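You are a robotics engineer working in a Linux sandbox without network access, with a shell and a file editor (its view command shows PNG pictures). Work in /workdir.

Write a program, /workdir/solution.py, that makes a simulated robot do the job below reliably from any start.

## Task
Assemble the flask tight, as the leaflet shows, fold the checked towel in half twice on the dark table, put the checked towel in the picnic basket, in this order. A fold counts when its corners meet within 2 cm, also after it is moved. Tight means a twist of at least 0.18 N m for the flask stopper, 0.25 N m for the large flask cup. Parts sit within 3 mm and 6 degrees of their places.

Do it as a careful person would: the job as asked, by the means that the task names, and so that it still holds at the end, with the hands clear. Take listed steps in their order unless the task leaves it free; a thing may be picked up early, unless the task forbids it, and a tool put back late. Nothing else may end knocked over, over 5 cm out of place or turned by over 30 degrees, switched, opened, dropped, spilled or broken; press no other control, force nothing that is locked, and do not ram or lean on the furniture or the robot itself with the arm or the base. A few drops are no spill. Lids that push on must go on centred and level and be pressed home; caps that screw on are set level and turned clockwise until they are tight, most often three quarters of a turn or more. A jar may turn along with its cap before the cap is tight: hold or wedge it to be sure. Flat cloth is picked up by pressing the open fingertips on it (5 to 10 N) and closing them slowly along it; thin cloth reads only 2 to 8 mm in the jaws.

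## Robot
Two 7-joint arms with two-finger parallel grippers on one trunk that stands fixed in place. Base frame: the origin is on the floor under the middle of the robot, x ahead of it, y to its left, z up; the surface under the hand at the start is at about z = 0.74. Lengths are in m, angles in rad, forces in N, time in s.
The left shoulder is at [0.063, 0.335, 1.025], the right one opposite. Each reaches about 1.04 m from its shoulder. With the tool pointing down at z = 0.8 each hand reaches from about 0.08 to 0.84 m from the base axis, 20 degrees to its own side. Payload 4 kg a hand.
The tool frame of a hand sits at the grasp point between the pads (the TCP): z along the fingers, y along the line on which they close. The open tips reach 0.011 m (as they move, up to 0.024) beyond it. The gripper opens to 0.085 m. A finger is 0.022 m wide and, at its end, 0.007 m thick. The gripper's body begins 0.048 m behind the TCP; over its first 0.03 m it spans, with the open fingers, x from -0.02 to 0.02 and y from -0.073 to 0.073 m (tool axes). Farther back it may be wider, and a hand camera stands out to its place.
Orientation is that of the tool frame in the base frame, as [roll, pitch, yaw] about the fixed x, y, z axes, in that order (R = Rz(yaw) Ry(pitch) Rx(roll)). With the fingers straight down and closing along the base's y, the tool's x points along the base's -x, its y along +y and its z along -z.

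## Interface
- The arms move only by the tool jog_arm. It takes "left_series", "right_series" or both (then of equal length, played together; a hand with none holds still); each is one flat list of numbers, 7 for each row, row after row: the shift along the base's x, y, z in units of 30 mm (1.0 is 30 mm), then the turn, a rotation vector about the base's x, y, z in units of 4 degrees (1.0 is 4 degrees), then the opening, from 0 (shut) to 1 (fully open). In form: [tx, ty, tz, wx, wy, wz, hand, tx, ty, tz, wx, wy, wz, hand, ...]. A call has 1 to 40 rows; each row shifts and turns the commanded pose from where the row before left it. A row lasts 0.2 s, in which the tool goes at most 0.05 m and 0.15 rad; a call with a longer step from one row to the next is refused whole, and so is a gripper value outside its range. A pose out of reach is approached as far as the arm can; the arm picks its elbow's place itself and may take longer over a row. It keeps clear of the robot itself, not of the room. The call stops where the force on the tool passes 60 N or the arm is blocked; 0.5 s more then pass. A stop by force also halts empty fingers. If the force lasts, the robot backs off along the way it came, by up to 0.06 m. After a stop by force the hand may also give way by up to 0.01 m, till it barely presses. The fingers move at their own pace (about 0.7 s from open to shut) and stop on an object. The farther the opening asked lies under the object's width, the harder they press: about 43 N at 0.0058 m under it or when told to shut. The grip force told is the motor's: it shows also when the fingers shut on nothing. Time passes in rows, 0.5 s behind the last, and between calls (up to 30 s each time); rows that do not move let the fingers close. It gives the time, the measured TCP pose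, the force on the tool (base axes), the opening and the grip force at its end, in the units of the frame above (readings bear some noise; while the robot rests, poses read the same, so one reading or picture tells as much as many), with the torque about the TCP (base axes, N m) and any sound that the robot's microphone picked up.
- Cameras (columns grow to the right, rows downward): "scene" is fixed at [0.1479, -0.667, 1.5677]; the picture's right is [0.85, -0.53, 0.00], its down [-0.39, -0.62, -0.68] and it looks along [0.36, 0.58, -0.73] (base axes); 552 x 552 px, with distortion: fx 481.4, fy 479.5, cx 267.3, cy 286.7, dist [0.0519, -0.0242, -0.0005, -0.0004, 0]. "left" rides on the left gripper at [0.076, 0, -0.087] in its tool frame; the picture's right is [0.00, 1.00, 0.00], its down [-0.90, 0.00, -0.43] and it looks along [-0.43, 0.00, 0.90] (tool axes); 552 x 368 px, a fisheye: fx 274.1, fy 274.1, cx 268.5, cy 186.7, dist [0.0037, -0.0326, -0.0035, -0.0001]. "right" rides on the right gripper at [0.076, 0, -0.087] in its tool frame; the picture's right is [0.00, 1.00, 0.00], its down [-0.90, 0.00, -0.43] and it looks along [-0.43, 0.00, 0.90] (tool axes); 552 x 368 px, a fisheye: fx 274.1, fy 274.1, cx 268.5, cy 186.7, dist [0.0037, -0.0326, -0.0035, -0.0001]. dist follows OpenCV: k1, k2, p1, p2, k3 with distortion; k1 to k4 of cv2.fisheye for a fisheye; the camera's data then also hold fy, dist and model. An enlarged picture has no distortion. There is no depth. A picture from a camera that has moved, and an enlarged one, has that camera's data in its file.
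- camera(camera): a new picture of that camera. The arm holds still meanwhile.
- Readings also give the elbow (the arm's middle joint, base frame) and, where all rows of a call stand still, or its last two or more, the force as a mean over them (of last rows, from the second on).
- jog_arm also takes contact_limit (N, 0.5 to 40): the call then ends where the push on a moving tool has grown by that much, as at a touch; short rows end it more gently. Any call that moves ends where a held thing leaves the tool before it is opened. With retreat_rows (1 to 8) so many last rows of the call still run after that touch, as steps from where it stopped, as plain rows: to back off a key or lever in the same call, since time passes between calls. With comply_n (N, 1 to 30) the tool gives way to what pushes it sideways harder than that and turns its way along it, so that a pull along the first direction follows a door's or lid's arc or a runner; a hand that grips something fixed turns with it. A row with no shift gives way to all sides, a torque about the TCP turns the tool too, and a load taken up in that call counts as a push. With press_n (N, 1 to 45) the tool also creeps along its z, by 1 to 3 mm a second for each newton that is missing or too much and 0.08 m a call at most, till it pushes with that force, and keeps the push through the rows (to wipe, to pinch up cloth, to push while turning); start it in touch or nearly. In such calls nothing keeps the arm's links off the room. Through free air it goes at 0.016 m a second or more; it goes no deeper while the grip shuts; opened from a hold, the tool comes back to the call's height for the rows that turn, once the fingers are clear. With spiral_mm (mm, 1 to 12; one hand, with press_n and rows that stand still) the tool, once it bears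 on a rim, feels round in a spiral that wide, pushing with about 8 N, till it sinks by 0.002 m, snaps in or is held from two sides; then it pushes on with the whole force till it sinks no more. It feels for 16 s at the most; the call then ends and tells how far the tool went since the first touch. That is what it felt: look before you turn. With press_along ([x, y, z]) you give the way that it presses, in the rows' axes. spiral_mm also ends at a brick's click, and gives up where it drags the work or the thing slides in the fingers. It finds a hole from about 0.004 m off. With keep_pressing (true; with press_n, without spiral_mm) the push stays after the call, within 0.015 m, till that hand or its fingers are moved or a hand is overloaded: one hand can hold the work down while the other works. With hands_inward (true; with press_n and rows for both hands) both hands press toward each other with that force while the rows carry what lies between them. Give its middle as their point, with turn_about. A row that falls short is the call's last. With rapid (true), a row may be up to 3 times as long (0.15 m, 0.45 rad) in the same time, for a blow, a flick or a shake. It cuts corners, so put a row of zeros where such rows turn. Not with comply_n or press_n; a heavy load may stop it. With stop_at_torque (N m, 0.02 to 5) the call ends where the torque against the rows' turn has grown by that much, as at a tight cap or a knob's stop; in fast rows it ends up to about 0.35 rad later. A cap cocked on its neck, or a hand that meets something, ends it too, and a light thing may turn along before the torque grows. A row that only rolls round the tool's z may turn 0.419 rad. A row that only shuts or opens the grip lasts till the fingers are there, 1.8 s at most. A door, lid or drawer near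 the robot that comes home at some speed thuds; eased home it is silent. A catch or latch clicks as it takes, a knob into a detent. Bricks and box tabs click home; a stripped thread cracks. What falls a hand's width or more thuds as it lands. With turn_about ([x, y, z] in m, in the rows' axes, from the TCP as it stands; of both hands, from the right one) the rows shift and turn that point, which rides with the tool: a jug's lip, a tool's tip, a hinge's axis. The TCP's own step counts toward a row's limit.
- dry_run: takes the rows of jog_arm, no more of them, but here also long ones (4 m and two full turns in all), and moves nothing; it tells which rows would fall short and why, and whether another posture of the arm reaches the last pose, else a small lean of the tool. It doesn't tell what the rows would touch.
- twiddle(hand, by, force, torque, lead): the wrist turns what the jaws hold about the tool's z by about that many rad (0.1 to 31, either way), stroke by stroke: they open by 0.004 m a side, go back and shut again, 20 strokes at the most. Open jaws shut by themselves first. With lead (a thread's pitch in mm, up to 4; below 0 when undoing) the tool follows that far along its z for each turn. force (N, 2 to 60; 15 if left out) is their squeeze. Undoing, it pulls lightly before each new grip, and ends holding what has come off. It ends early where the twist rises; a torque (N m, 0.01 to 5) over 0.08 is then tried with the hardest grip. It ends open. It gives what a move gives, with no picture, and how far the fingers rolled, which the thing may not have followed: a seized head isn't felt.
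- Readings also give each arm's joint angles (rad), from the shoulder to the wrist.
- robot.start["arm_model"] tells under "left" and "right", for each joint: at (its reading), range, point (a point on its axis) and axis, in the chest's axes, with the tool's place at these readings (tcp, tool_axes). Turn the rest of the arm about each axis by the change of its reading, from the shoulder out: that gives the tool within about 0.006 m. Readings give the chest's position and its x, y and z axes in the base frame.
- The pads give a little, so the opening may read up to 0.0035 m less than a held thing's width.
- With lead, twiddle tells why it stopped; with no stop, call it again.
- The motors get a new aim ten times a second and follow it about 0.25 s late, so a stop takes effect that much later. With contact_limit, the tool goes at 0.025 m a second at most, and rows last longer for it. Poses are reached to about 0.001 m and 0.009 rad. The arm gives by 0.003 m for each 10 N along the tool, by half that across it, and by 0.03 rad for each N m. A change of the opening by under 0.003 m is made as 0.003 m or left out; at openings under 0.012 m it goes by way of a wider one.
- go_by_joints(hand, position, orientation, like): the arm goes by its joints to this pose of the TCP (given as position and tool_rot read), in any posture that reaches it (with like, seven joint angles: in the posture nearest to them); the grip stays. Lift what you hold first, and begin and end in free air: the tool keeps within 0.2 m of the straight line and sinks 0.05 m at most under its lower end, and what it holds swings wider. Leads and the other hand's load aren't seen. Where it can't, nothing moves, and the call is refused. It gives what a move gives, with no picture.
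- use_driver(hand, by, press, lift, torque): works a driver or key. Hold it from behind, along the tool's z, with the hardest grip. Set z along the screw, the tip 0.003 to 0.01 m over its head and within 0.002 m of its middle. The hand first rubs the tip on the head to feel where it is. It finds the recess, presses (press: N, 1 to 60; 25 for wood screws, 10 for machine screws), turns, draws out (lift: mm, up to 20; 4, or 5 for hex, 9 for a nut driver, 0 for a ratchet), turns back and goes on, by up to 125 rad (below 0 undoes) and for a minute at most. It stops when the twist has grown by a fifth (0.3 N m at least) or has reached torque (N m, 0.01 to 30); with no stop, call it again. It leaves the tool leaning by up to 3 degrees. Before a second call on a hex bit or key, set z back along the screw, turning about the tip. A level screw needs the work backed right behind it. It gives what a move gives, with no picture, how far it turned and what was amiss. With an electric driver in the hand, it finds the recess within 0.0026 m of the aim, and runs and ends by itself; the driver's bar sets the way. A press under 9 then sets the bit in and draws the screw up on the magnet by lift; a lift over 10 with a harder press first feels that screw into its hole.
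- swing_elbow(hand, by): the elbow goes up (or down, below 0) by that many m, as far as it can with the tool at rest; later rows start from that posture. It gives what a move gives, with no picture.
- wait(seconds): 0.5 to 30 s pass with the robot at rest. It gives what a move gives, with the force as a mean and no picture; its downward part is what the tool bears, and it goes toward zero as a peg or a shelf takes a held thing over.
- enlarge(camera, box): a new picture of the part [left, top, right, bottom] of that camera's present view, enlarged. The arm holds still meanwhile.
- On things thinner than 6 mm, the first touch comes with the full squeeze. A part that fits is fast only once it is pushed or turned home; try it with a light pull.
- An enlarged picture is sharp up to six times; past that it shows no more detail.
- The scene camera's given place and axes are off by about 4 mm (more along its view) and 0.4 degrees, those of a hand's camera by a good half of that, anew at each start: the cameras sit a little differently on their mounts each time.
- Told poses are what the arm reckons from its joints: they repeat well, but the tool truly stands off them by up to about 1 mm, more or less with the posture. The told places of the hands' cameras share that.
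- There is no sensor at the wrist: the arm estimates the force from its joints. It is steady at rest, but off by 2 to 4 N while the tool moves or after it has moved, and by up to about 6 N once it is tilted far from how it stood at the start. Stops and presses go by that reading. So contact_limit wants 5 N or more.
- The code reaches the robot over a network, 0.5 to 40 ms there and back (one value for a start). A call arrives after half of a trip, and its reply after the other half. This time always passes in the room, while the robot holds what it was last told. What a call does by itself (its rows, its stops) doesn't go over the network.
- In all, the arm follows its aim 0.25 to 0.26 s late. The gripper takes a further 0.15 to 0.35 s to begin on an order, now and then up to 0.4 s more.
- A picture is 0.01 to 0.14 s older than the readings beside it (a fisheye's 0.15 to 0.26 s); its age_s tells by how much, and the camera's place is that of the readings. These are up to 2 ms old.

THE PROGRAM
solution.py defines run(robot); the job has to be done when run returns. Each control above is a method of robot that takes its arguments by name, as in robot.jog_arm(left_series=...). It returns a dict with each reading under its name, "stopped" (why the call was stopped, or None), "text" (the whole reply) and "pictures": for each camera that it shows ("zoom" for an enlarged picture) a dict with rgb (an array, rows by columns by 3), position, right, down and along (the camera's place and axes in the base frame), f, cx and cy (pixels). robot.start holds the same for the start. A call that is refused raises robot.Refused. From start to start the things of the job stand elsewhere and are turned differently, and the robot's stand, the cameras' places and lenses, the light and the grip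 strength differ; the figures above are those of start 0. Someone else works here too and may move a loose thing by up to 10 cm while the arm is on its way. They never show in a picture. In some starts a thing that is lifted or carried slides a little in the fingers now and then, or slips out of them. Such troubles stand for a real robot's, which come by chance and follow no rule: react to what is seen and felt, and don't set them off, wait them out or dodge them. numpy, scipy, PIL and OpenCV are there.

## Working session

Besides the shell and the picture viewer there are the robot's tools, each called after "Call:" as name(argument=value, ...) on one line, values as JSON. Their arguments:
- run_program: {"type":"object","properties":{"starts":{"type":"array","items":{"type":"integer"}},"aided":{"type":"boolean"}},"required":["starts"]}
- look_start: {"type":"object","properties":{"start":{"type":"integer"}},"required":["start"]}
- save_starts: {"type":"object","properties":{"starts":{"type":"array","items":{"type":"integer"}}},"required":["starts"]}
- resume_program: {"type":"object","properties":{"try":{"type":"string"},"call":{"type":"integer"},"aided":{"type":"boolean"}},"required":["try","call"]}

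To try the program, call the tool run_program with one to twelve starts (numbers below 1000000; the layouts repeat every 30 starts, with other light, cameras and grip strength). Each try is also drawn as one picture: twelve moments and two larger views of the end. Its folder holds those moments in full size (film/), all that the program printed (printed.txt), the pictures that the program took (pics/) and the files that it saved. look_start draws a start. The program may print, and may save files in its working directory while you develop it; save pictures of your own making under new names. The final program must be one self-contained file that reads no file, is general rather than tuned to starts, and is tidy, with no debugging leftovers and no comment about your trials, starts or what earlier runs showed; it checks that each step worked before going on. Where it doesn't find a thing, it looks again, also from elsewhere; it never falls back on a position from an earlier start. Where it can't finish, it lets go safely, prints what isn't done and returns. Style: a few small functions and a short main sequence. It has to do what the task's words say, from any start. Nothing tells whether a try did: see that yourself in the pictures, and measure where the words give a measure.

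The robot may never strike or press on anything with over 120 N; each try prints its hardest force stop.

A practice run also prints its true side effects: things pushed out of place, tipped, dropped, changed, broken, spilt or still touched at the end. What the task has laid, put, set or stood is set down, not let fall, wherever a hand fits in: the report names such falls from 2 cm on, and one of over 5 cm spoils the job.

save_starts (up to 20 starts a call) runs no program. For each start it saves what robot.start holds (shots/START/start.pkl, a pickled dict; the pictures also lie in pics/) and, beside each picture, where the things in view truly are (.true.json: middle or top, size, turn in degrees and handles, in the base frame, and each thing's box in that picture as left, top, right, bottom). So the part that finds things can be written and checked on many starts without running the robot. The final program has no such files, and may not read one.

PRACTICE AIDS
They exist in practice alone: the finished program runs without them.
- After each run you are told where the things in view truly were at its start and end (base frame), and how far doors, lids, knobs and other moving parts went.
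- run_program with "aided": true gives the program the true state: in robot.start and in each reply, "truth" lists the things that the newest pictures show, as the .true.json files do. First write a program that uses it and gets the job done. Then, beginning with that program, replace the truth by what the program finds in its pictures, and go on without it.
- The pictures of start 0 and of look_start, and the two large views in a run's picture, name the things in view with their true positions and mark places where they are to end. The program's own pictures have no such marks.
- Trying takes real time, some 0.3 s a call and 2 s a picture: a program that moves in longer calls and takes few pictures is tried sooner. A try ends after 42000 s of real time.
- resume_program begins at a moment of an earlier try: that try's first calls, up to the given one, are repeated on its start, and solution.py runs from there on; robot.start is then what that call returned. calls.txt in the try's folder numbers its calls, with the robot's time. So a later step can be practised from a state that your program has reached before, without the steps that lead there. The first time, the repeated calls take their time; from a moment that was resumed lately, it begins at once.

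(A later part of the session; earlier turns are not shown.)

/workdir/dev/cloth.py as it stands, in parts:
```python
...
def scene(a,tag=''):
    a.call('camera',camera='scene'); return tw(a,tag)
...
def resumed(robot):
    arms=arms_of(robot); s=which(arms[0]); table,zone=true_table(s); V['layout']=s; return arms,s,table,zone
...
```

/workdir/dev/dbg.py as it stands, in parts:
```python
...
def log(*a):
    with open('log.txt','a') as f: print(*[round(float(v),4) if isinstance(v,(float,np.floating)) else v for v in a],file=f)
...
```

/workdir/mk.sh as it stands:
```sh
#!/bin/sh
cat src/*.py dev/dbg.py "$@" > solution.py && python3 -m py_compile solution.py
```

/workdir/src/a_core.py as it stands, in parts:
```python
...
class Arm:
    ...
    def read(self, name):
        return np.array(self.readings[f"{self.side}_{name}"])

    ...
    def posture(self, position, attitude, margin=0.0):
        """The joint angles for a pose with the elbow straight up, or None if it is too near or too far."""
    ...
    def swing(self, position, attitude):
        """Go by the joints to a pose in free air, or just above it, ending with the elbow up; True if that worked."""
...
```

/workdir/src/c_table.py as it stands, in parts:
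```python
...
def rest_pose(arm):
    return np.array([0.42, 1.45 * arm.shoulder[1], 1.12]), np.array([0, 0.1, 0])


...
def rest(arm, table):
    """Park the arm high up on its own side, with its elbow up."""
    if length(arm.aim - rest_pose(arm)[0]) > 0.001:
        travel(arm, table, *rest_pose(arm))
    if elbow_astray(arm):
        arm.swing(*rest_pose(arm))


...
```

```bash
cd /workdir && grep -h '!!' runs/080_start{100,106,98,114,109,103,111,117,94}/log.txt | cut -c1-420 | awk '{k=$3 $4 $5 $6 $7 $8 $9 $10 $11 $12; if(c[k]++<4) print}' | head -24; echo; tail -12 runs/080_start112/log.txt | cut -c1-400
```

```text
   !! 819.8 ['stopped in row 28 (left hand): the arm was blocked (arm near the other arm); the commanded pose is now the measured one'] [[0.385, 0.484, 1.244], [0.5823, 0.4168, 0.9065], [-0.417, 1.037, -1.164, 1.358, 1.248, 1.744, 2.117]] [[0.1529, 0.0051, 1.2611], [0.3663, 0.3262, 0.9198], [1.316, 0.97, 0.169, 0.773, 0.171, 1.196, -1.314]]
   !! 845.0 ['stopped in row 27 (left hand): the arm was blocked (arm near the other arm); the commanded pose is now the measured one'] [[0.4001, 0.49, 1.2139], [0.5865, 0.4023, 0.8774], [-0.415, 1.119, -1.18, 1.236, 1.18, 1.756, 2.145]] [[0.153, 0.023, 1.235], [0.3634, 0.3366, 0.8735], [1.328, 1.045, 0.197, 0.759, 0.129, 1.152, -1.243]]
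   !! 870.4 ['stopped in row 26 (left hand): the arm was blocked (arm near the other arm); the commanded pose is now the measured one'] [[0.3869, 0.5311, 1.1981], [0.5773, 0.3924, 0.8561], [-0.525, 1.162, -1.326, 1.436, 1.285, 1.665, 1.957]] [[0.1511, 0.0299, 1.2228], [0.3667, 0.3623, 0.8825], [1.339, 1.077, 0.237, 0.674, 0.084, 1.154, -1.21]]
   !! 252.5 ['stopped in row 3 (right hand): the held thing left the tool; the commanded pose is now the measured one']
   !! 1396.4 ['stopped in row 29 (left hand): the arm was blocked (arm near the other arm); the commanded pose is now the measured one'] [[0.4249, 0.3749, 1.2299], [0.5887, 0.2712, 0.8873], [-0.101, 1.075, -1.002, 1.098, 1.004, 1.759, 2.304]] [[0.1878, -0.0281, 1.2889], [0.3863, 0.2224, 0.8903], [1.185, 0.894, -0.03, 1.025, 0.391, 1.218, -1.543]]
   !! 113.9 ['stopped in row 10 (left hand): the held thing left the tool; the commanded pose is now the measured one']
   !! 289.1 ['stopped in row 3 (right hand): the held thing left the tool; the commanded pose is now the measured one']
   !! 309.1 ['stopped in row 2 (right hand): the held thing left the tool; the commanded pose is now the measured one']
   !! 338.0 ['stopped in row 2 (right hand): the held thing left the tool; the commanded pose is now the measured one']
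   !! 385.3 ['stopped in row 14 (left hand): the held thing left the tool; the commanded pose is now the measured one']
   !! 417.8 ['stopped in row 15 (left hand): the held thing left the tool; the commanded pose is now the measured one']
   !! 445.1 ['stopped in row 3 (left hand): the held thing left the tool; the commanded pose is now the measured one']
   !! 646.9 ['stopped in row 15 (right hand): the held thing left the tool; the commanded pose is now the measured one']
   !! 707.0 ['stopped in row 27 (left hand): the arm was blocked (arm near the other arm); the commanded pose is now the measured one'] [[0.4471, 0.4072, 1.171], [0.6403, 0.3084, 0.8717], [-0.173, 1.23, -1.183, 0.834, 1.155, 1.857, 2.33]] [[0.1499, -0.0079, 1.281], [0.3418, 0.2643, 0.8746], [1.312, 0.916, 0.07, 1.028, 0.312, 1.136, -1.433]]
   !! 320.6 ['stopped in row 13 (right hand): the held thing left the tool; the commanded pose is now the measured one']
   !! 375.0 ['stopped in row 3 (right hand): the held thing left the tool; the commanded pose is now the measured one']
   !! 81.8 ['stopped in row 5 (left hand): the held thing left the tool; the commanded pose is now the measured one']
   !! 129.1 ['stopped in row 9 (left hand): the held thing left the tool; the commanded pose is now the measured one']
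   !! 841.8 ['stopped in row 7 (right hand): the held thing left the tool; the commanded pose is now the measured one']
   !! 898.9 ['stopped in row 3 (left hand): the held thing left the tool; the commanded pose is now the measured one']

prelude the left arm was stopped on its way
   !! 126.3 ['left hand out of reach, approached as far as the arm can: row 1 (row 1: joint 4, 7 at its end (1 is at the shoulder); short by 0.0']
prelude the left arm was stopped on its way
   !! 128.1 ['left hand out of reach, approached as far as the arm can: row 1 (row 1: joint 4, 7 at its end (1 is at the shoulder); short by 0.0']
prelude the left arm was stopped on its way
   !! 130.5 ['left hand out of reach, approached as far as the arm can: row 1 (row 1: joint 4, 7 at its end (1 is at the shoulder); short by 0.0']
prelude the left arm was stopped on its way
   !! 132.8 ['left hand out of reach, approached as far as the arm can: row 1 (row 1: joint 4, 7 at its end (1 is at the shoulder); short by 0.0']
prelude the left arm was stopped on its way
   !! 134.9 ['left hand out of reach, approached as far as the arm can: row 1 (row 1: joint 4, 7 at its end (1 is at the shoulder); short by 0.0']
prelude the left arm was stopped on its way
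   !! 136.7 ['left hand out of reach, approached as far as the arm can: row 1 (row 1: joint 4, 7 at its end (1 is at the shoulder); short by 0.0']
```

```bash
cd /workdir && sed -n 1,302p src/d_flask.py
```

```text
# ---------------------------------------------------------------- finding and carrying parts

Load = namedtuple("Load", "part hang")      # hang: the TCP's height above the part's foot
LEANS = (0, 0.2, 0.35, 0.5, 0.65)           # pitches that take a hand beyond its upright reach


def lens_over(point, attitude, distance=0.187):
    """Where the TCP stands when the hand camera is straight above this point."""
    return point + distance * UP - tool_axes(attitude) @ LENS


def measure(arm, thing):
    """The thing, placed exactly by its top face as seen from above; None if it doesn't stand upright about there."""
    part, top = thing.part, at(thing.xy, thing.part.height)
    picture = arm.close_up(top, part.rim + 0.016)
    centre, contrast = fit_rims(picture, top, rims_of(part), 0.009)
    face = sample(picture, (centre + max((part.hole + part.rim) / 2, part.rim - 0.003) * SPOKES)[None])
    unlike = np.percentile(stray(tones(face, arm.wood), part), 80)
    plain = np.arange(max(part.hole + 0.0014, 0.004), part.rim - 0.0014, 0.0002)
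    rings = rim_contrast(picture, centre, plain).max() if len(plain) > 10 else 0
    log("measure", part.name, part.height, (centre - top)[:2], "c", contrast / len(rims_of(part)), "u", unlike, "r", rings, "true", miss(arm, part.name, centre))
    if contrast < part.clear * len(rims_of(part)) or unlike > 0.65 or rings > 0.36 and thing.tilt != 0:
        return None
    return Thing(centre[:2], part)


def examine(arm, thing):
    """How a thing that was dropped stands or lies, as seen from above; None if it isn't about there."""
    picture = arm.close_up(at(thing.xy, thing.part.radius), extent(thing.part) + 0.03)
    merit, xy, tilt, toward = fit_silhouette(picture, arm.wood, thing.part, thing.xy)
    log("examine", thing.part.name, merit, xy, tilt, toward, V["fits"], tru(arm, thing.part.name))
    fallen = Thing(xy, thing.part, tilt, toward) if merit > 0.27 else None
    return measure(arm, fallen if fallen and tilt == UPSIDE_DOWN else thing) or fallen


def look_around(arm, table, thing, wide):
    """Likely places of a thing, from new pictures near where it was or over a wide stretch of the table."""
    views, name = [], thing.part.name
    for x in (table.front + 0.14, table.back - 0.14) if wide else thing.xy[:1]:
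        for sideways in (-0.3, -0.1, 0.1, 0.3) if wide else (-0.09, 0, 0.09):
            target = at((x, thing.xy[1] + sideways), 0)
            attitude = np.array([bearing(target - arm.shoulder) / 2, 0.2, 0])
            travel(arm, table, draw_in(arm, lens_over(target, attitude, 0.44), attitude), attitude, pause=3)
            views.append(arm.picture())

    def free(xy):
        return table.holds(xy) & (table.apart(xy, [name]) > 0.03) & (length(xy - thing.xy) < (0.6 if wide else 0.2))

    upright = candidates(thing.part, views, free)
    if thing.tilt == 0:
        return upright
    fallen = fallen_candidates(thing.part, views, free)
    return fallen[:1] + upright[:1] + fallen[1:] + upright[1:]


def locate(arm, table, name):
    """Look straight down on a thing and note how it stands; search for it if it isn't there."""
    last = table.things[name]
    for search in (None, "near", "wide", "wide"):
        for xy in look_around(arm, table, last, search == "wide") if search else [last.xy] * (last.tilt == 0):
            table.things[name] = guess = last._replace(xy=xy)
            top = at(xy, last.part.height)
            room, attitude = best_attitude(arm, table, lambda pose: [lens_over(top, pose)], arm.width, LEANS)
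            if room > 0:
                travel(arm, table, lens_over(top, attitude), attitude, pause=3)
                thing = measure(arm, guess) if last.tilt == 0 else examine(arm, guess)
                if thing:
                    table.things[name] = thing
                    return thing
        table.things[name] = last = last._replace(tilt=None) if search == "wide" else last
    raise Failure(f"the {name} is nowhere to be seen")


def grasp_point(thing, attitude):
    """Where the TCP stands to hold a thing by its top."""
    part = thing.part
    tips = at(thing.xy, max(part.height - part.hold, 0.002 + 0.011 * np.sin(attitude[1])))
    return tips - tip_reach(2 * part.waist) * tool_axes(attitude)[:, 2]


def open_width(part):
    return min(2 * part.waist + 0.022, JAWS)


def grasp_attitude(arm, table, thing, pitch=0, **choice):
    """The best attitude with this pitch in which the arm can take or leave a thing, or None."""
    def poses_of(attitude):
        return [grasp_point(thing, attitude) + lift * UP for lift in (0, 0.05)]

    room, attitude = best_attitude(arm, table, poses_of, open_width(thing.part), [pitch], [thing.part.name], **choice)
    return attitude if room > 0.003 else None


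def holds(arm):
    return abs(arm.opening - 2 * arm.load.part.waist) < 0.004


def pick(arm, table, thing, attitude):
    """Take hold of a thing that was just located."""
    name, grasp = thing.part.name, grasp_point(thing, attitude)
    arm.width = open_width(thing.part)
    travel(arm, table, grasp + (thing.part.hold + 0.012) * UP, attitude)
    if not arm.go(grasp + 0.001 * UP, contact_limit=9):
        raise Mishap(f"the fingers met something beside the {name}")
    arm.settle(grasp, attitude)
    arm.grip(0)
    arm.load = Load(thing.part, grasp[2] - TABLE)
    del table.things[name]
    show(arm, "picked " + name)
    if not holds(arm):
        raise Mishap(f"the fingers missed the {name}")


def let_go(arm):
    """Open the fingers and draw them up off the load."""
    part, arm.load = arm.load.part, None
    arm.grip(min(2 * part.waist + 0.016, JAWS))
    arm.go(arm.aim + (part.hold + 0.01) * UP)


def lower(arm, table, xy, attitude):
    """Carry the load to this place and lower it till it touches the table."""
    stand = grasp_point(Thing(xy, arm.load.part), attitude)
    travel(arm, table, stand + 0.025 * UP, attitude)
    arm.go(stand - 0.003 * UP, contact_limit=6)


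def put_down(arm, table, spots):
    """Stand the load on the first of these places that the arm can get to."""
    part = arm.load.part
    for xy in spots:
        attitude = grasp_attitude(arm, table, Thing(xy, part), arm.attitude[1])
        if attitude is not None:
            lower(arm, table, xy, attitude)
            table.things[part.name] = Thing(xy, part)
            return let_go(arm)
    raise Failure(f"there is no room for the {part.name}")


def turning_place(arm, table, name, pitches, heights):
    """A free place, and a yaw with which the hand can swing from the first pitch and height to the second there."""
    stations = [*zip(pitches, heights)] + [(pitch, max(heights) + 0.04) for pitch in np.linspace(*pitches, 4)]
    choices = []
    for xy in table.spots(name, arm.aim[:2], 0.14):
        for yaw in bearing(xy - arm.shoulder[:2]) + np.outer([1.6, 1.9, 1.3, 2.2, 1, 0.6, 0.2], [1, -1]).ravel():
            poses = [(at(xy, height), np.array([yaw, pitch, 0])) for pitch, height in stations]
            if all(arm.reaches(*pose) and arm.posture(*pose)[5] > 0.3 and abs(arm.posture(*pose)[6]) < 2.6 for pose in poses):
                choices.append((hand_room(table, poses, 2 * arm.load.part.waist + 0.02), xy, yaw))
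                if choices[-1][0] > 0.005:
                    return xy, yaw
    room, *place = max(choices, key=lambda choice: choice[0], default=[-1])
    if room < -0.012:
        raise Failure(f"there is no room to turn the {name} upright")
    return place


def pad_point(height, pitch, width):
    """The point between the pads (tool axes) that takes a thing at this height; for a low one, their lower corner."""
    inset = min(0.011, (height - 0.002) / (np.cos(pitch) + abs(np.sin(pitch))))
    return np.array([np.clip(-pitch / 0.3, -1, 1) * (0.011 - inset), 0, tip_reach(width) - inset])


def tip_up(arm, shape, xy, tilt, pitches):
    """Take the part between the fingers anew at the first pitch, lift it, and set it down at the second."""
    width, height = 2 * shape.grip[0], grip_height(shape, tilt)
    first, second = (np.array([arm.attitude[0], pitch, 0]) for pitch in pitches)
    arm.grip(width + 0.008)
    play({arm: [(at(xy, height) - tool_axes(attitude) @ pad_point(height, attitude[1], width), attitude)
                for attitude in np.linspace(arm.attitude, first, 16)[1:]]})
    arm.grip(0)
    show(arm, "regripped")
    rested = at(xy, grip_height(shape, tilt - np.ptp(pitches))) - tool_axes(second) @ pad_point(height, first[1], width)
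    above = at(rested, np.hypot(*shape.grip) + 0.035)
    if not holds(arm) or not (arm.go(above, step=0.02) and arm.go(above, second)):
        raise Mishap(f"the {arm.load.part.name} got away")
    arm.go(rested - 0.003 * UP, contact_limit=7)
    show(arm, "tipped")


def lying_grasp(arm, table, thing):
    """A fallen part as a lump that is taken from above, and the attitude for that (camera toward its top at best) or None."""
    part, height = thing.part, grip_height(SHAPES[thing.part.name], thing.tilt)
    top = part.height if thing.tilt == UPSIDE_DOWN else height + part.radius
    lump = Thing(thing.xy, part._replace(radius=max(part.radius, part.height / 2), waist=SHAPES[part.name].grip[0],
                                         height=top, hold=top - height + 0.011))
    attitudes = (grasp_attitude(arm, table, lump, yaws=thing.toward + np.arange(-2 * np.pi, 5, step))
                 for step in ([0.15] if thing.tilt == UPSIDE_DOWN else [2 * np.pi, np.pi]))
    return lump, next((attitude for attitude in attitudes if attitude is not None), None)


def stand_up(arm, table, thing):
    """Carry a fallen part to a roomy place and turn it upright there, in one or two strokes.
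    A flask that is held with its neck away from the camera is only laid there, to be taken the other way round."""
    part, tilt, (lump, attitude) = thing.part, thing.tilt, lying_grasp(arm, table, thing)
    turns = [tilt] if tilt < UPSIDE_DOWN else [2.0] if part is SEAL else [LYING, LYING]
    forward = tilt == UPSIDE_DOWN or np.cos(attitude[0] - thing.toward) > 0
    pitches = turns[0] * np.array([-0.35, 0.65] if forward else [0.65, -0.35])
    pick(arm, table, lump, attitude)
    xy, yaw = turning_place(arm, table, part.name, pitches, (0.025, max(0.025, part.height / 2)))
    lower(arm, table, xy, np.array([yaw, 0, 0]))
    for done in range(len(turns) if forward or part.name != FLASK.name else 0):
        tip_up(arm, SHAPES[part.name], xy, tilt - sum(turns[:done]), pitches)
    arm.load, table.things[part.name] = None, Thing(xy, part, None)
    arm.grip(open_width(lump.part))
    arm.go(arm.aim - 0.06 * arm.axes[:, 2])
    arm.go(at(arm.aim, max(part.height + 0.05, 0.15)))
    arm.go(attitude=[yaw, 0, 0])


def pick_up_fallen(arms, table, thing):
    """Stand a fallen part up with the nearer arm that can take it; if neither can, move its nearest neighbour away."""
    for arm, other in sorted((arms, arms[::-1]), key=lambda pair: length(thing.xy - pair[0].shoulder[:2])):
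        if lying_grasp(arm, table, thing)[1] is not None:
            rest(other, table)
            return stand_up(arm, table, thing)
    standing = {name: length(other.xy - thing.xy) for name, other in table.things.items() if other.tilt == 0}
    if min(standing.values(), default=1) > 0.14:
        raise Failure(f"the {thing.part.name} lies where no hand can take it")
    name = min(standing, key=standing.get)
    move(arms, table, name, table.spots(name, table.things[name].xy, 0.15))


def find(arm, other, table, name):
    """Locate a thing with this arm, and get it upright if it has fallen over."""
    for _ in range(7):
        rest(other, table)
        if elbow_astray(arm) and not arm.load:
            rest(arm, table)
        thing = locate(arm, table, name)
        if thing.tilt == 0:
            return thing
        if arm.load:
            raise Mishap(f"the {name} has fallen over")
        pick_up_fallen((arm, other), table, thing)
    raise Failure(f"the {name} would not stand")


def move(arms, table, name, spots):
    """Carry a thing to the first of these places that one of the arms can bring it to."""
    arms = sorted(arms, key=lambda arm: length(table.things[name].xy - arm.shoulder[:2]))
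    thing = find(*arms, table, name)
    grasps = [(arm, grasp_attitude(arm, table, thing, pitch)) for pitch in LEANS for arm in arms]
    for xy in spots:
        for arm, attitude in grasps:
            if attitude is not None and grasp_attitude(arm, table, Thing(xy, thing.part), attitude[1]) is not None:
                if arm is not arms[0] and length(find(*arms[::-1], table, name).xy - thing.xy) > 0.008:
                    raise Mishap(f"the {name} was shifted")
                pick(arm, table, table.things[name], attitude)
                return put_down(arm, table, [xy])
    raise Failure(f"neither hand can move the {name}")


def recover(arms, table):
    """After a mishap: stand a held part on the table, or note where one was lost."""
    for arm in arms:
        if arm.load:
            part = arm.load.part
            if holds(arm):
                put_down(arm, table, table.spots(part.name, arm.aim[:2], 0.11))
            else:
                table.things[part.name] = Thing(arm.position[:2], part)
                let_go(arm)
            table.things[part.name] = Thing(table.things[part.name].xy, table.parts[part.name], None)


def persist(arms, table, step, *arguments):
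    """Do a step, starting it anew after each mishap."""
    for _ in range(6):
        try:
            recover(arms, table)
            return step(arms, table, *arguments)
        except Mishap as mishap:
            print(f"{mishap}; trying again")
            log("MISHAP", mishap); show(arms[0], "mishap"); show(arms[1], "mishap")
    raise Failure(f"{step.__name__} kept going wrong")


# ---------------------------------------------------------------- assembling the flask

def workable(arms, table, xy, margin=0.0):
    """Whether the first arm can build on a flask here while the second holds it from the side."""
    builder, holder = (length(xy - arm.shoulder[:2]) for arm in arms)
    return np.min([builder - 0.355, 0.605 - builder, holder - 0.725, 0.975 - holder,
                   table.grid.lookup(table.to_tall, xy) - 0.145, xy[..., 0] - table.front - 0.04], 0) > margin


def work_spots(arms, table):
    spots = table.spots(FLASK.name, table.things[FLASK.name].xy, 0.12)
    return spots[workable(arms, table, spots, 0.007)]


def share_roles(arms, table):
    """(builder, holder): the arm that can take more of the parts builds."""
    def merit(pair):
        within = sum(grasp_attitude(pair[0], table, table.things[part.name]) is not None for part in PARTS)
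        return len(work_spots(pair, table)) > 0, within

    return max((arms, arms[::-1]), key=merit)
```

```bash
cd /workdir && head -c 1500 runs/080_start112/log.txt | cut -c1-200; grep -n '!!' runs/080_start112/log.txt | head -3 | cut -c1-260; grep -B4 -m1 '!!' runs/080_start112/log.txt | cut -c1-260; echo; head -3 runs/080_start119/log.txt | cut -c1-200; tail -4 runs/080_start119/log.txt | cut -c1-300;  tail -4 runs/080_start119/printed.txt; echo; cat runs/080_start93/log.txt | cut -c1-200 | grep -v "^measure\|picked" | head -20; grep -c . runs/080_start112/calls.txt; sed -n 1,3p runs/080_start112/calls.txt | cut -c1-200
```

```text
layout 22 [0.68, 0.31] Zone(far=0.787, y=0.0)
  picked tea flask l t 25.4 [0.5031 0.0462 0.8938] [-0.6  0.5  0. ] F [0.1, 0.0, 0.1] T [0.0, 0.1, -0.03] op 0.0472 39.2
  picked cork sleeve l t 45.9 [0.6641 0.334  0.8084] [0.15 0.5  0.  ] F [0.6, -0.2, -2.8] T [0.09, -0.12, 0.19] op 0.0608 39.2
  picked leaf infuser l t 65.3 [0.5064 0.3057 0.8048] [-0.   0.5  0. ] F [0.0, 0.1, -0.7] T [0.05, 0.01, -0.06] op 0.034 39.6
  picked stopper seal l t 84.8 [0.4572 0.2361 0.7666] [-0.75  0.65  0.  ] F [1.3, -0.9, -1.1] T [-0.01, 0.08, -0.32] op 0.0335 39.9
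  picked flask stopper l t 106.4 [0.5539 0.2152 0.7748] [-0.3  0.2  0. ] F [-1.3, 0.5, -1.2] T [-0.06, -0.16, 0.02] op 0.0344 39.7
   !! 117.1 ['left hand out of reach, approached as far as the arm can: row 4 (row 4: joint 4, 7 at its end (1 is at the shoulder); short by 0.0']
prelude the left arm was stopped on its way
   !! 119.2 ['left hand out of reach, approached as far as the arm can: row 1 (row 1: joint 4, 7 at its end (1 is at the shoulder); short by 0.0']
prelude the left arm was stopped on its way
   !! 121.6 ['left hand out of reach, approached as far as the arm can: row 1 (row 1: joint 4, 7 at its end (1 is at the shoulder); short by 0.0']
prelude the left arm was stopped on its way
   !! 123.9 ['left hand out of reach, approached as far as the arm can: row 1 (row 1: joint 4, 7 at its end (1 is at the shoulder); short by 0.0']
prelude the left arm was stopped on its way
   !! 126.3 ['left hand out of reach, approached as f
7:   !! 117.1 ['left hand out of reach, approached as far as the arm can: row 4 (row 4: joint 4, 7 at its end (1 is at the shoulder); short by 0.0']
9:   !! 119.2 ['left hand out of reach, approached as far as the arm can: row 1 (row 1: joint 4, 7 at its end (1 is at the shoulder); short by 0.0']
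11:   !! 121.6 ['left hand out of reach, approached as far as the arm can: row 1 (row 1: joint 4, 7 at its end (1 is at the shoulder); short by 0.0']
  picked cork sleeve l t 45.9 [0.6641 0.334  0.8084] [0.15 0.5  0.  ] F [0.6, -0.2, -2.8] T [0.09, -0.12, 0.19] op 0.0608 39.2
  picked leaf infuser l t 65.3 [0.5064 0.3057 0.8048] [-0.   0.5  0. ] F [0.0, 0.1, -0.7] T [0.05, 0.01, -0.06] op 0.034 39.6
  picked stopper seal l t 84.8 [0.4572 0.2361 0.7666] [-0.75  0.65  0.  ] F [1.3, -0.9, -1.1] T [-0.01, 0.08, -0.32] op 0.0335 39.9
  picked flask stopper l t 106.4 [0.5539 0.2152 0.7748] [-0.3  0.2  0. ] F [-1.3, 0.5, -1.2] T [-0.06, -0.16, 0.02] op 0.0344 39.7
   !! 117.1 ['left hand out of reach, approached as far as the arm can: row 4 (row 4: joint 4, 7 at its end (1 is at the shoulder); short by 0.0']

layout 29 [0.48, 0.21] Zone(far=0.587, y=0.0)
  picked tea flask l t 30.5 [ 0.5392 -0.0523  0.8952] [-1.05  0.    0.  ] F [1.0, 0.4, 2.0] T [0.0, 0.03, 0.02] op 0.046 22.9
   !! 35.4 ['stopped in row 21 (left hand): the arm was blocked; the commanded pose is now the measured one'] [[0.3871, 0.3689, 1.2871], [0.6842, 0.2773, 1.022], [-0.099, 0.909, -0.682, 0.635, 0.534, 
    lifted 50 l 0.0/19 r 2.0/22
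    lifted 55 l 2.7/23
    taut 0.457 l 2.7/22 r 2.0/23
FAILED time
the fingers did not get the towel; trying again
the fingers did not get the towel; trying again
the towel did not follow both hands; trying again
the fingers did not get the towel; trying again

layout 3 [0.53, 0.46] Zone(far=0.637, y=0.04299999999999998)
prelude the fingers missed the flask stopper
prelude the fingers missed the flask stopper
prelude the fingers missed the flask stopper
prelude the fingers missed the flask stopper
prelude the fingers missed the flask stopper
prelude the fingers missed the flask stopper
prelude the fingers missed the flask stopper
prelude the fingers missed the flask stopper
prelude the fingers missed the flask stopper
prelude done 333.5 734 {'shoulder ring': array([0.503, 0.511]), 'leaf infuser': array([0.59 , 0.445]), 'large flask cup': array([0.665, 0.379]), 'tea flask': array([0.741, 0.541]), 'stopper seal': arr
ATTEMPT 0 kind 3 lean 0.4 0.45 roll -0.1 real 734
elbow reset left [-0.213  0.283 -0.677  1.504  0.176  1.414 -0.471]
elbow reset right [-0.054  0.41  -0.829  1.389  0.298  1.477 -0.757]
MISHAP the towel is not to be seen
MISHAP the towel is not to be seen
MISHAP the towel is not to be seen
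MISHAP the towel is not to be seen
elbow reset right [ 0.22   0.323 -0.374  1.407  0.117  1.433 -0.588]
MISHAP the towel is not to be seen
86
1 0.0 s camera
2 0.0 s camera
3 0.1 s camera
```

```bash
cd /workdir && ls runs/080_start93/film | head -20; ls runs/080_start93/pics | head -8; python3 - <<'EOF'
import cv2,glob,numpy as np
fs=sorted(glob.glob('/workdir/runs/080_start93/pics/*scene.png'))[:2]+sorted(glob.glob('/workdir/runs/080_start93/film/*'))[:4]
print(fs); ims=[cv2.resize(cv2.imread(f),(440,440)) for f in fs]; cv2.imwrite('/tmp/m.png',np.vstack([np.hstack(ims[:3]),np.hstack(ims[3:6])]))
EOF
```

```text
00_0s.png
01_18s.png
02_49s.png
03_78s.png
04_114s.png
05_148s.png
06_179s.png
07_229s.png
08_294s.png
09_369s.png
10_456s.png
11_537s.png
000_left.json
000_left.png
000_right.json
000_right.png
000_scene.json
000_scene.png
001_left.json
001_left.png
['/workdir/runs/080_start93/pics/000_scene.png', '/workdir/runs/080_start93/pics/003_scene.png', '/workdir/runs/080_start93/film/00_0s.png', '/workdir/runs/080_start93/film/01_18s.png', '/workdir/runs/080_start93/film/02_49s.png', '/workdir/runs/080_start93/film/03_78s.png']
```

View /tmp/m.png

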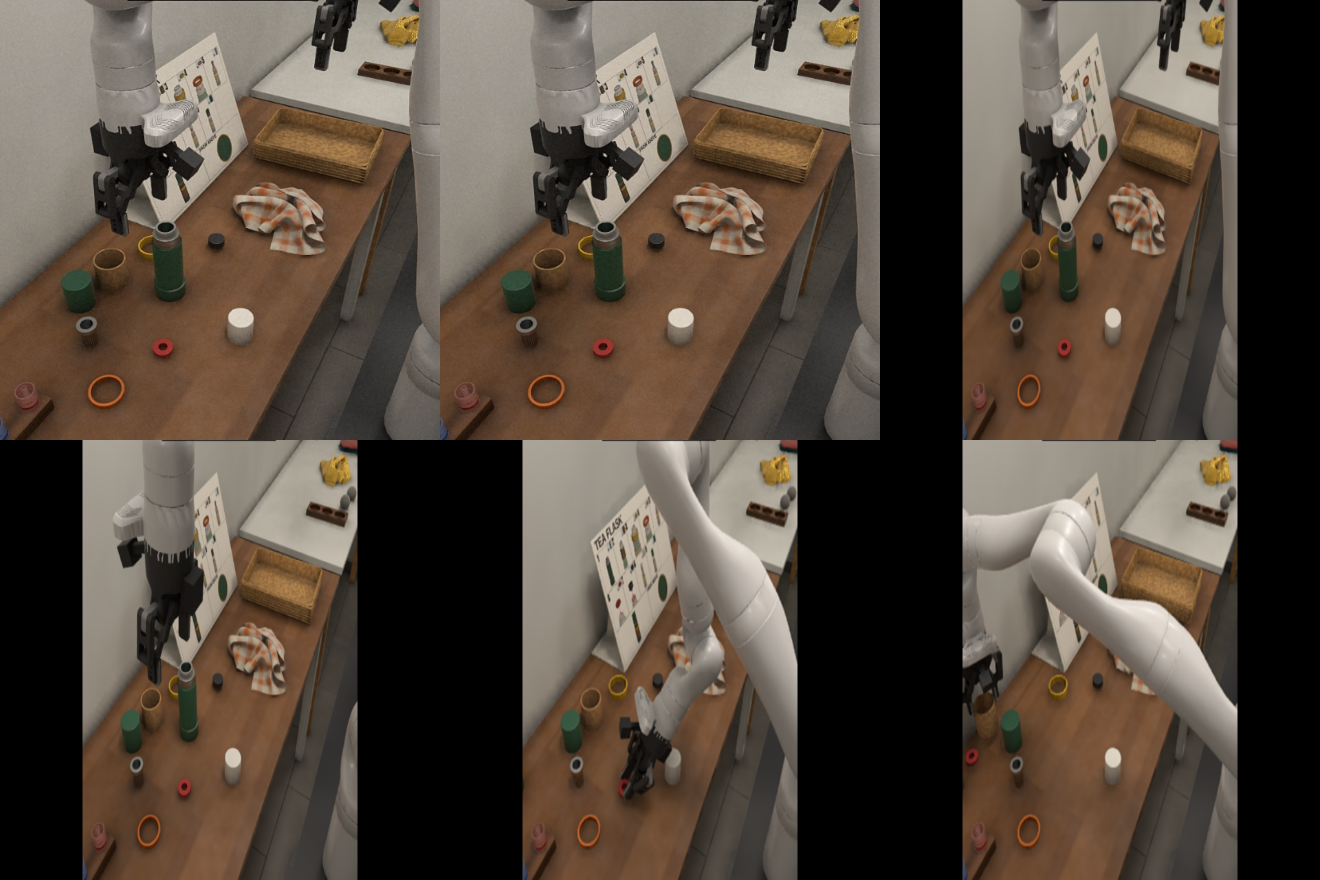

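```bash
cd /workdir && python3 - <<'EOF'
import cv2,glob,numpy as np
fs=sorted(glob.glob('/workdir/runs/080_start93/film/*'))[4:12]
ims=[cv2.imread(f) for f in fs]; w=ims[0].shape[1]; ims=[cv2.resize(i[:,int(w*.18):int(w*.82)],(330,330)) for i in ims]; cv2.imwrite('/tmp/m.png',np.vstack([np.hstack(ims[:4]),np.hstack(ims[4:8])]))
EOF
grep -n "picked" runs/080_start93/log.txt | cut -c1-140 | sed -n 5,18p
```

```text
6:  picked grip band l t 119.4 [0.6175 0.1961 0.7634] [-0.3   0.65  0.  ] F [-2.0, -2.3, 2.4] T [0.25, 0.04, 0.43] op 0.0605 29.6
7:  picked flask stopper l t 144.1 [0.5211 0.1157 0.7748] [-0.45  0.    0.  ] F [0.4, -0.2, 1.6] T [0.06, 0.1, 0.14] op 0.0 23.4
9:  picked flask stopper l t 160.8 [0.611  0.144  0.7804] [2.25 0.   0.  ] F [-0.9, -1.9, 10.0] T [0.03, -0.06, 0.05] op 0.0239 28.7
11:  picked flask stopper l t 184.2 [ 0.4518 -0.0413  0.7764] [-0.75  0.    0.  ] F [-0.5, -0.9, 3.4] T [0.09, -0.02, 0.02] op 0.006 17.0
13:  picked flask stopper l t 207.0 [ 0.4519 -0.0403  0.7749] [-0.75  0.    0.  ] F [-1.8, -1.7, 1.4] T [0.22, -0.2, 0.09] op 0.0 24.7
15:  picked flask stopper l t 228.7 [ 0.4513 -0.0407  0.7742] [-0.75  0.    0.  ] F [-0.2, -0.3, 1.4] T [0.09, 0.02, 0.09] op 0.0 24.1
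17:  picked flask stopper l t 251.1 [ 0.4522 -0.0409  0.7755] [-0.75  0.    0.  ] F [-0.5, -0.6, 1.6] T [0.11, 0.02, 0.0] op 0.0 24.6
19:  picked flask stopper l t 275.6 [ 0.4517 -0.0412  0.775 ] [-0.75  0.    0.  ] F [-0.1, -0.7, 1.5] T [0.1, 0.06, 0.04] op 0.0 16.8
21:  picked flask stopper l t 299.3 [ 0.4517 -0.041   0.7748] [-0.75  0.    0.  ] F [-0.9, -0.8, -0.7] T [0.12, -0.13, 0.06] op 0.0 23.6
23:  picked flask stopper l t 321.7 [ 0.4517 -0.0408  0.7746] [-0.75  0.    0.  ] F [-0.3, -1.4, 0.1] T [0.26, -0.02, 0.19] op 0.0 24.4
```

View /tmp/m.png

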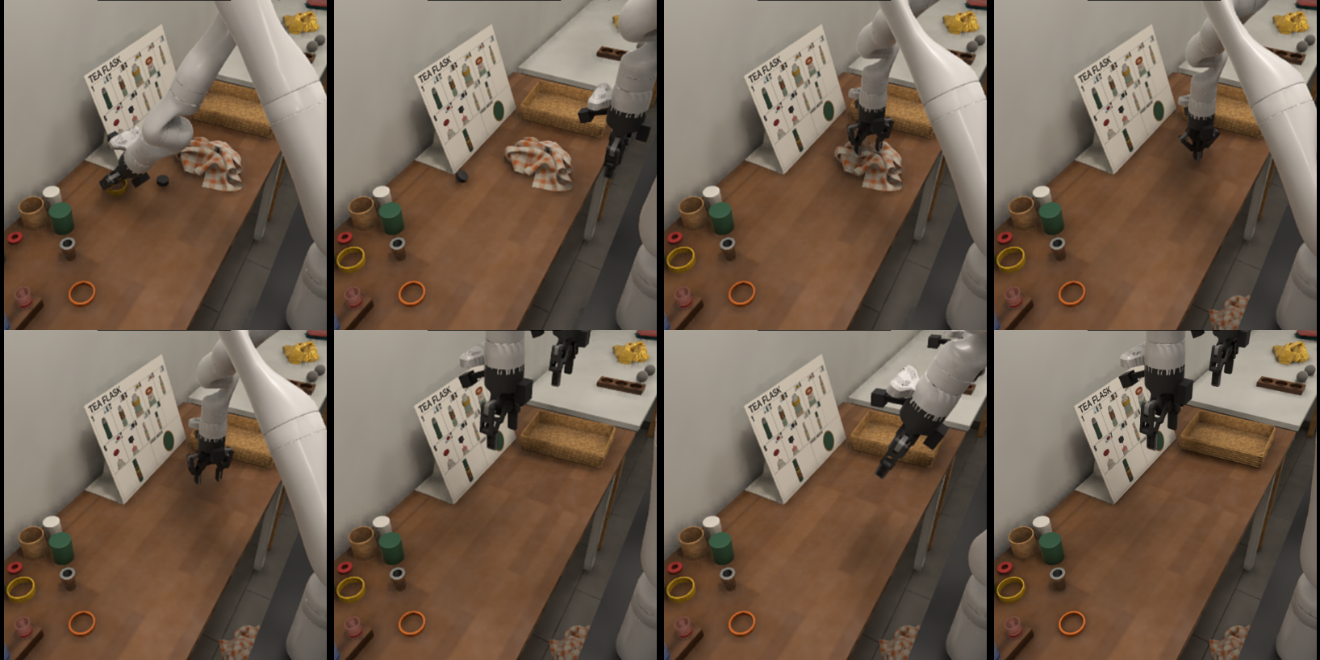

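```bash
cd /workdir && sed -n 60,75p runs/080_start112/calls.txt | cut -c1-260; ls runs/080_start112 | head; tail -3 runs/080_start112/printed.txt | cut -c1-200; python3 - <<'EOF'
import cv2,glob,numpy as np
fs=sorted(glob.glob('/workdir/runs/080_start112/film/*'))[8:12]; print(fs)
ims=[cv2.imread(f) for f in fs]; w=ims[0].shape[1]; ims=[cv2.resize(i[:,int(w*.18):int(w*.82)],(330,330)) for i in ims]; cv2.imwrite('/tmp/m.png',np.hstack(ims[:4]))
EOF
```

```text
60 103.2 s jog_arm
61 103.9 s jog_arm
62 104.6 s jog_arm
63 106.4 s jog_arm
64 110.2 s jog_arm
65 112.2 s jog_arm
66 113.3 s jog_arm
67 114.2 s jog_arm
68 117.1 s jog_arm
69 117.1 s camera
70 119.2 s jog_arm
71 119.2 s camera
72 121.6 s jog_arm
73 121.6 s camera
74 123.9 s jog_arm
75 123.9 s camera
calls.txt
film
film.png
log.txt
pics
printed.txt
solution.py
  File "solution.py", line 642, in travel
    raise Mishap(f"the {arm.side} arm was stopped on its way")
<run_path>.Mishap: the left arm was stopped on its way
['/workdir/runs/080_start112/film/08_100s.png', '/workdir/runs/080_start112/film/09_112s.png', '/workdir/runs/080_start112/film/10_126s.png', '/workdir/runs/080_start112/film/11_137s.png']
```

```bash
cd /workdir && cat > dev/x34.py <<'EOF'
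def run(robot):
    arms,s,table,zone=resumed(robot); L=arms[0]
    def state(t): log(t,L.readings['clock'],L.position,L.attitude,'joints',L.read('joint angles'),'elbow',L.read('elbow'),'model',L.posture(L.aim,L.attitude))
    log([j['range'] for j in robot.start['arm_model']['left']['joints']] if 'arm_model' in robot.start else '')
    state('start')
    for k in range(2):
        try: rest(L,table)
        except Mishap as m: log(m,L.readings['text'][-420:])
        state('rested')
    log(L.swing(*rest_pose(L))); state('swung')
EOF
./mk.sh dev/layouts.py dev/cloth.py dev/x34.py && echo built
```

```text
built
```

Call:
resume_program(try="080_start112", call=67, aided=true)

```text
start 112: the program crashed; ended at 114 s after 3 calls; force stops 0; side effects: none; picture: runs/081_start112/film.png
truly, at the start (base frame, m): tea flask middle [0.511, 0.04, 0.821], turned 51.0 degrees; cork sleeve middle [0.673, 0.335, 0.77], turned 95.0 degrees; grip band middle [0.848, 0.136, 0.749], turned 159.0 degrees; shoulder ring middle [0.672, 0.21, 0.745], turned 57.0 degrees; leaf infuser middle [0.518, 0.306, 0.765], turned -73.0 degrees; stopper seal middle [0.467, 0.226, 0.746], turned -147.0 degrees; small flask cup middle [0.776, 0.05, 0.764], turned -139.0 degrees; flask stopper middle [0.558, 0.214, 0.751], turned -28.0 degrees; large flask cup middle [0.675, 0.041, 0.771], turned -152.0 degrees; checked towel middle [0.601, -0.244, 0.762], its own corners [[0.595, -0.181, 0.741], [0.718, -0.317, 0.741], [0.614, -0.255, 0.797], [0.53, -0.156, 0.741]], 25% lying open; dark table top [0.68, 0.31, 0.74], turned -90.0 degrees; picnic basket top [0.592, -0.452, 0.745], turned -95.0 degrees; picnic basket middle [0.592, -0.452, 0.767], turned -95.0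 degrees; flask leaflet middle [0.837, -0.216, 0.883], turned -89.0 degrees
truly, at the end (base frame, m): tea flask middle [0.891, 0.388, 0.821], turned 85.0 degrees; cork sleeve middle [0.891, 0.321, 0.77], turned 120.0 degrees; grip band middle [0.848, 0.136, 0.749], turned 159.0 degrees; shoulder ring middle [0.672, 0.21, 0.745], turned 57.0 degrees; leaf infuser middle [0.891, 0.25, 0.765], turned -47.0 degrees; stopper seal middle [0.821, 0.391, 0.746], turned -53.0 degrees; small flask cup middle [0.776, 0.05, 0.764], turned -139.0 degrees; flask stopper middle [0.83, 0.29, 0.752], turned -11.0 degrees; large flask cup middle [0.675, 0.041, 0.771], turned -152.0 degrees; checked towel middle [0.601, -0.244, 0.762], its own corners [[0.595, -0.181, 0.741], [0.718, -0.317, 0.741], [0.614, -0.255, 0.797], [0.53, -0.156, 0.741]], 25% lying open; dark table top [0.68, 0.31, 0.74], turned -90.0 degrees; picnic basket top [0.592, -0.452, 0.745], turned -95.0 degrees; red airlock middle [0.73, 0.443, 0.778], turned -90.0 degrees; blue airlock middle [0.73, 0.505, 0.778], turned -90.0 degrees; drying block middle [0.73, 0.505, 0.753], turned -90.0 degrees; yellow airlock middle [0.73, 0.567, 0.778], turned -90.0 degrees
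Traceback (most recent call last):
  File "solution.py", line 2141, in run
    log([j['range'] for j in robot.start['arm_model']['left']['joints']] if 'arm_model' in robot.start else '')
                             ~~~~~~~~~~~~~~~~~~~~~~~~~~~~~~~~^^^^^^^^^^
KeyError: 'joints'
```

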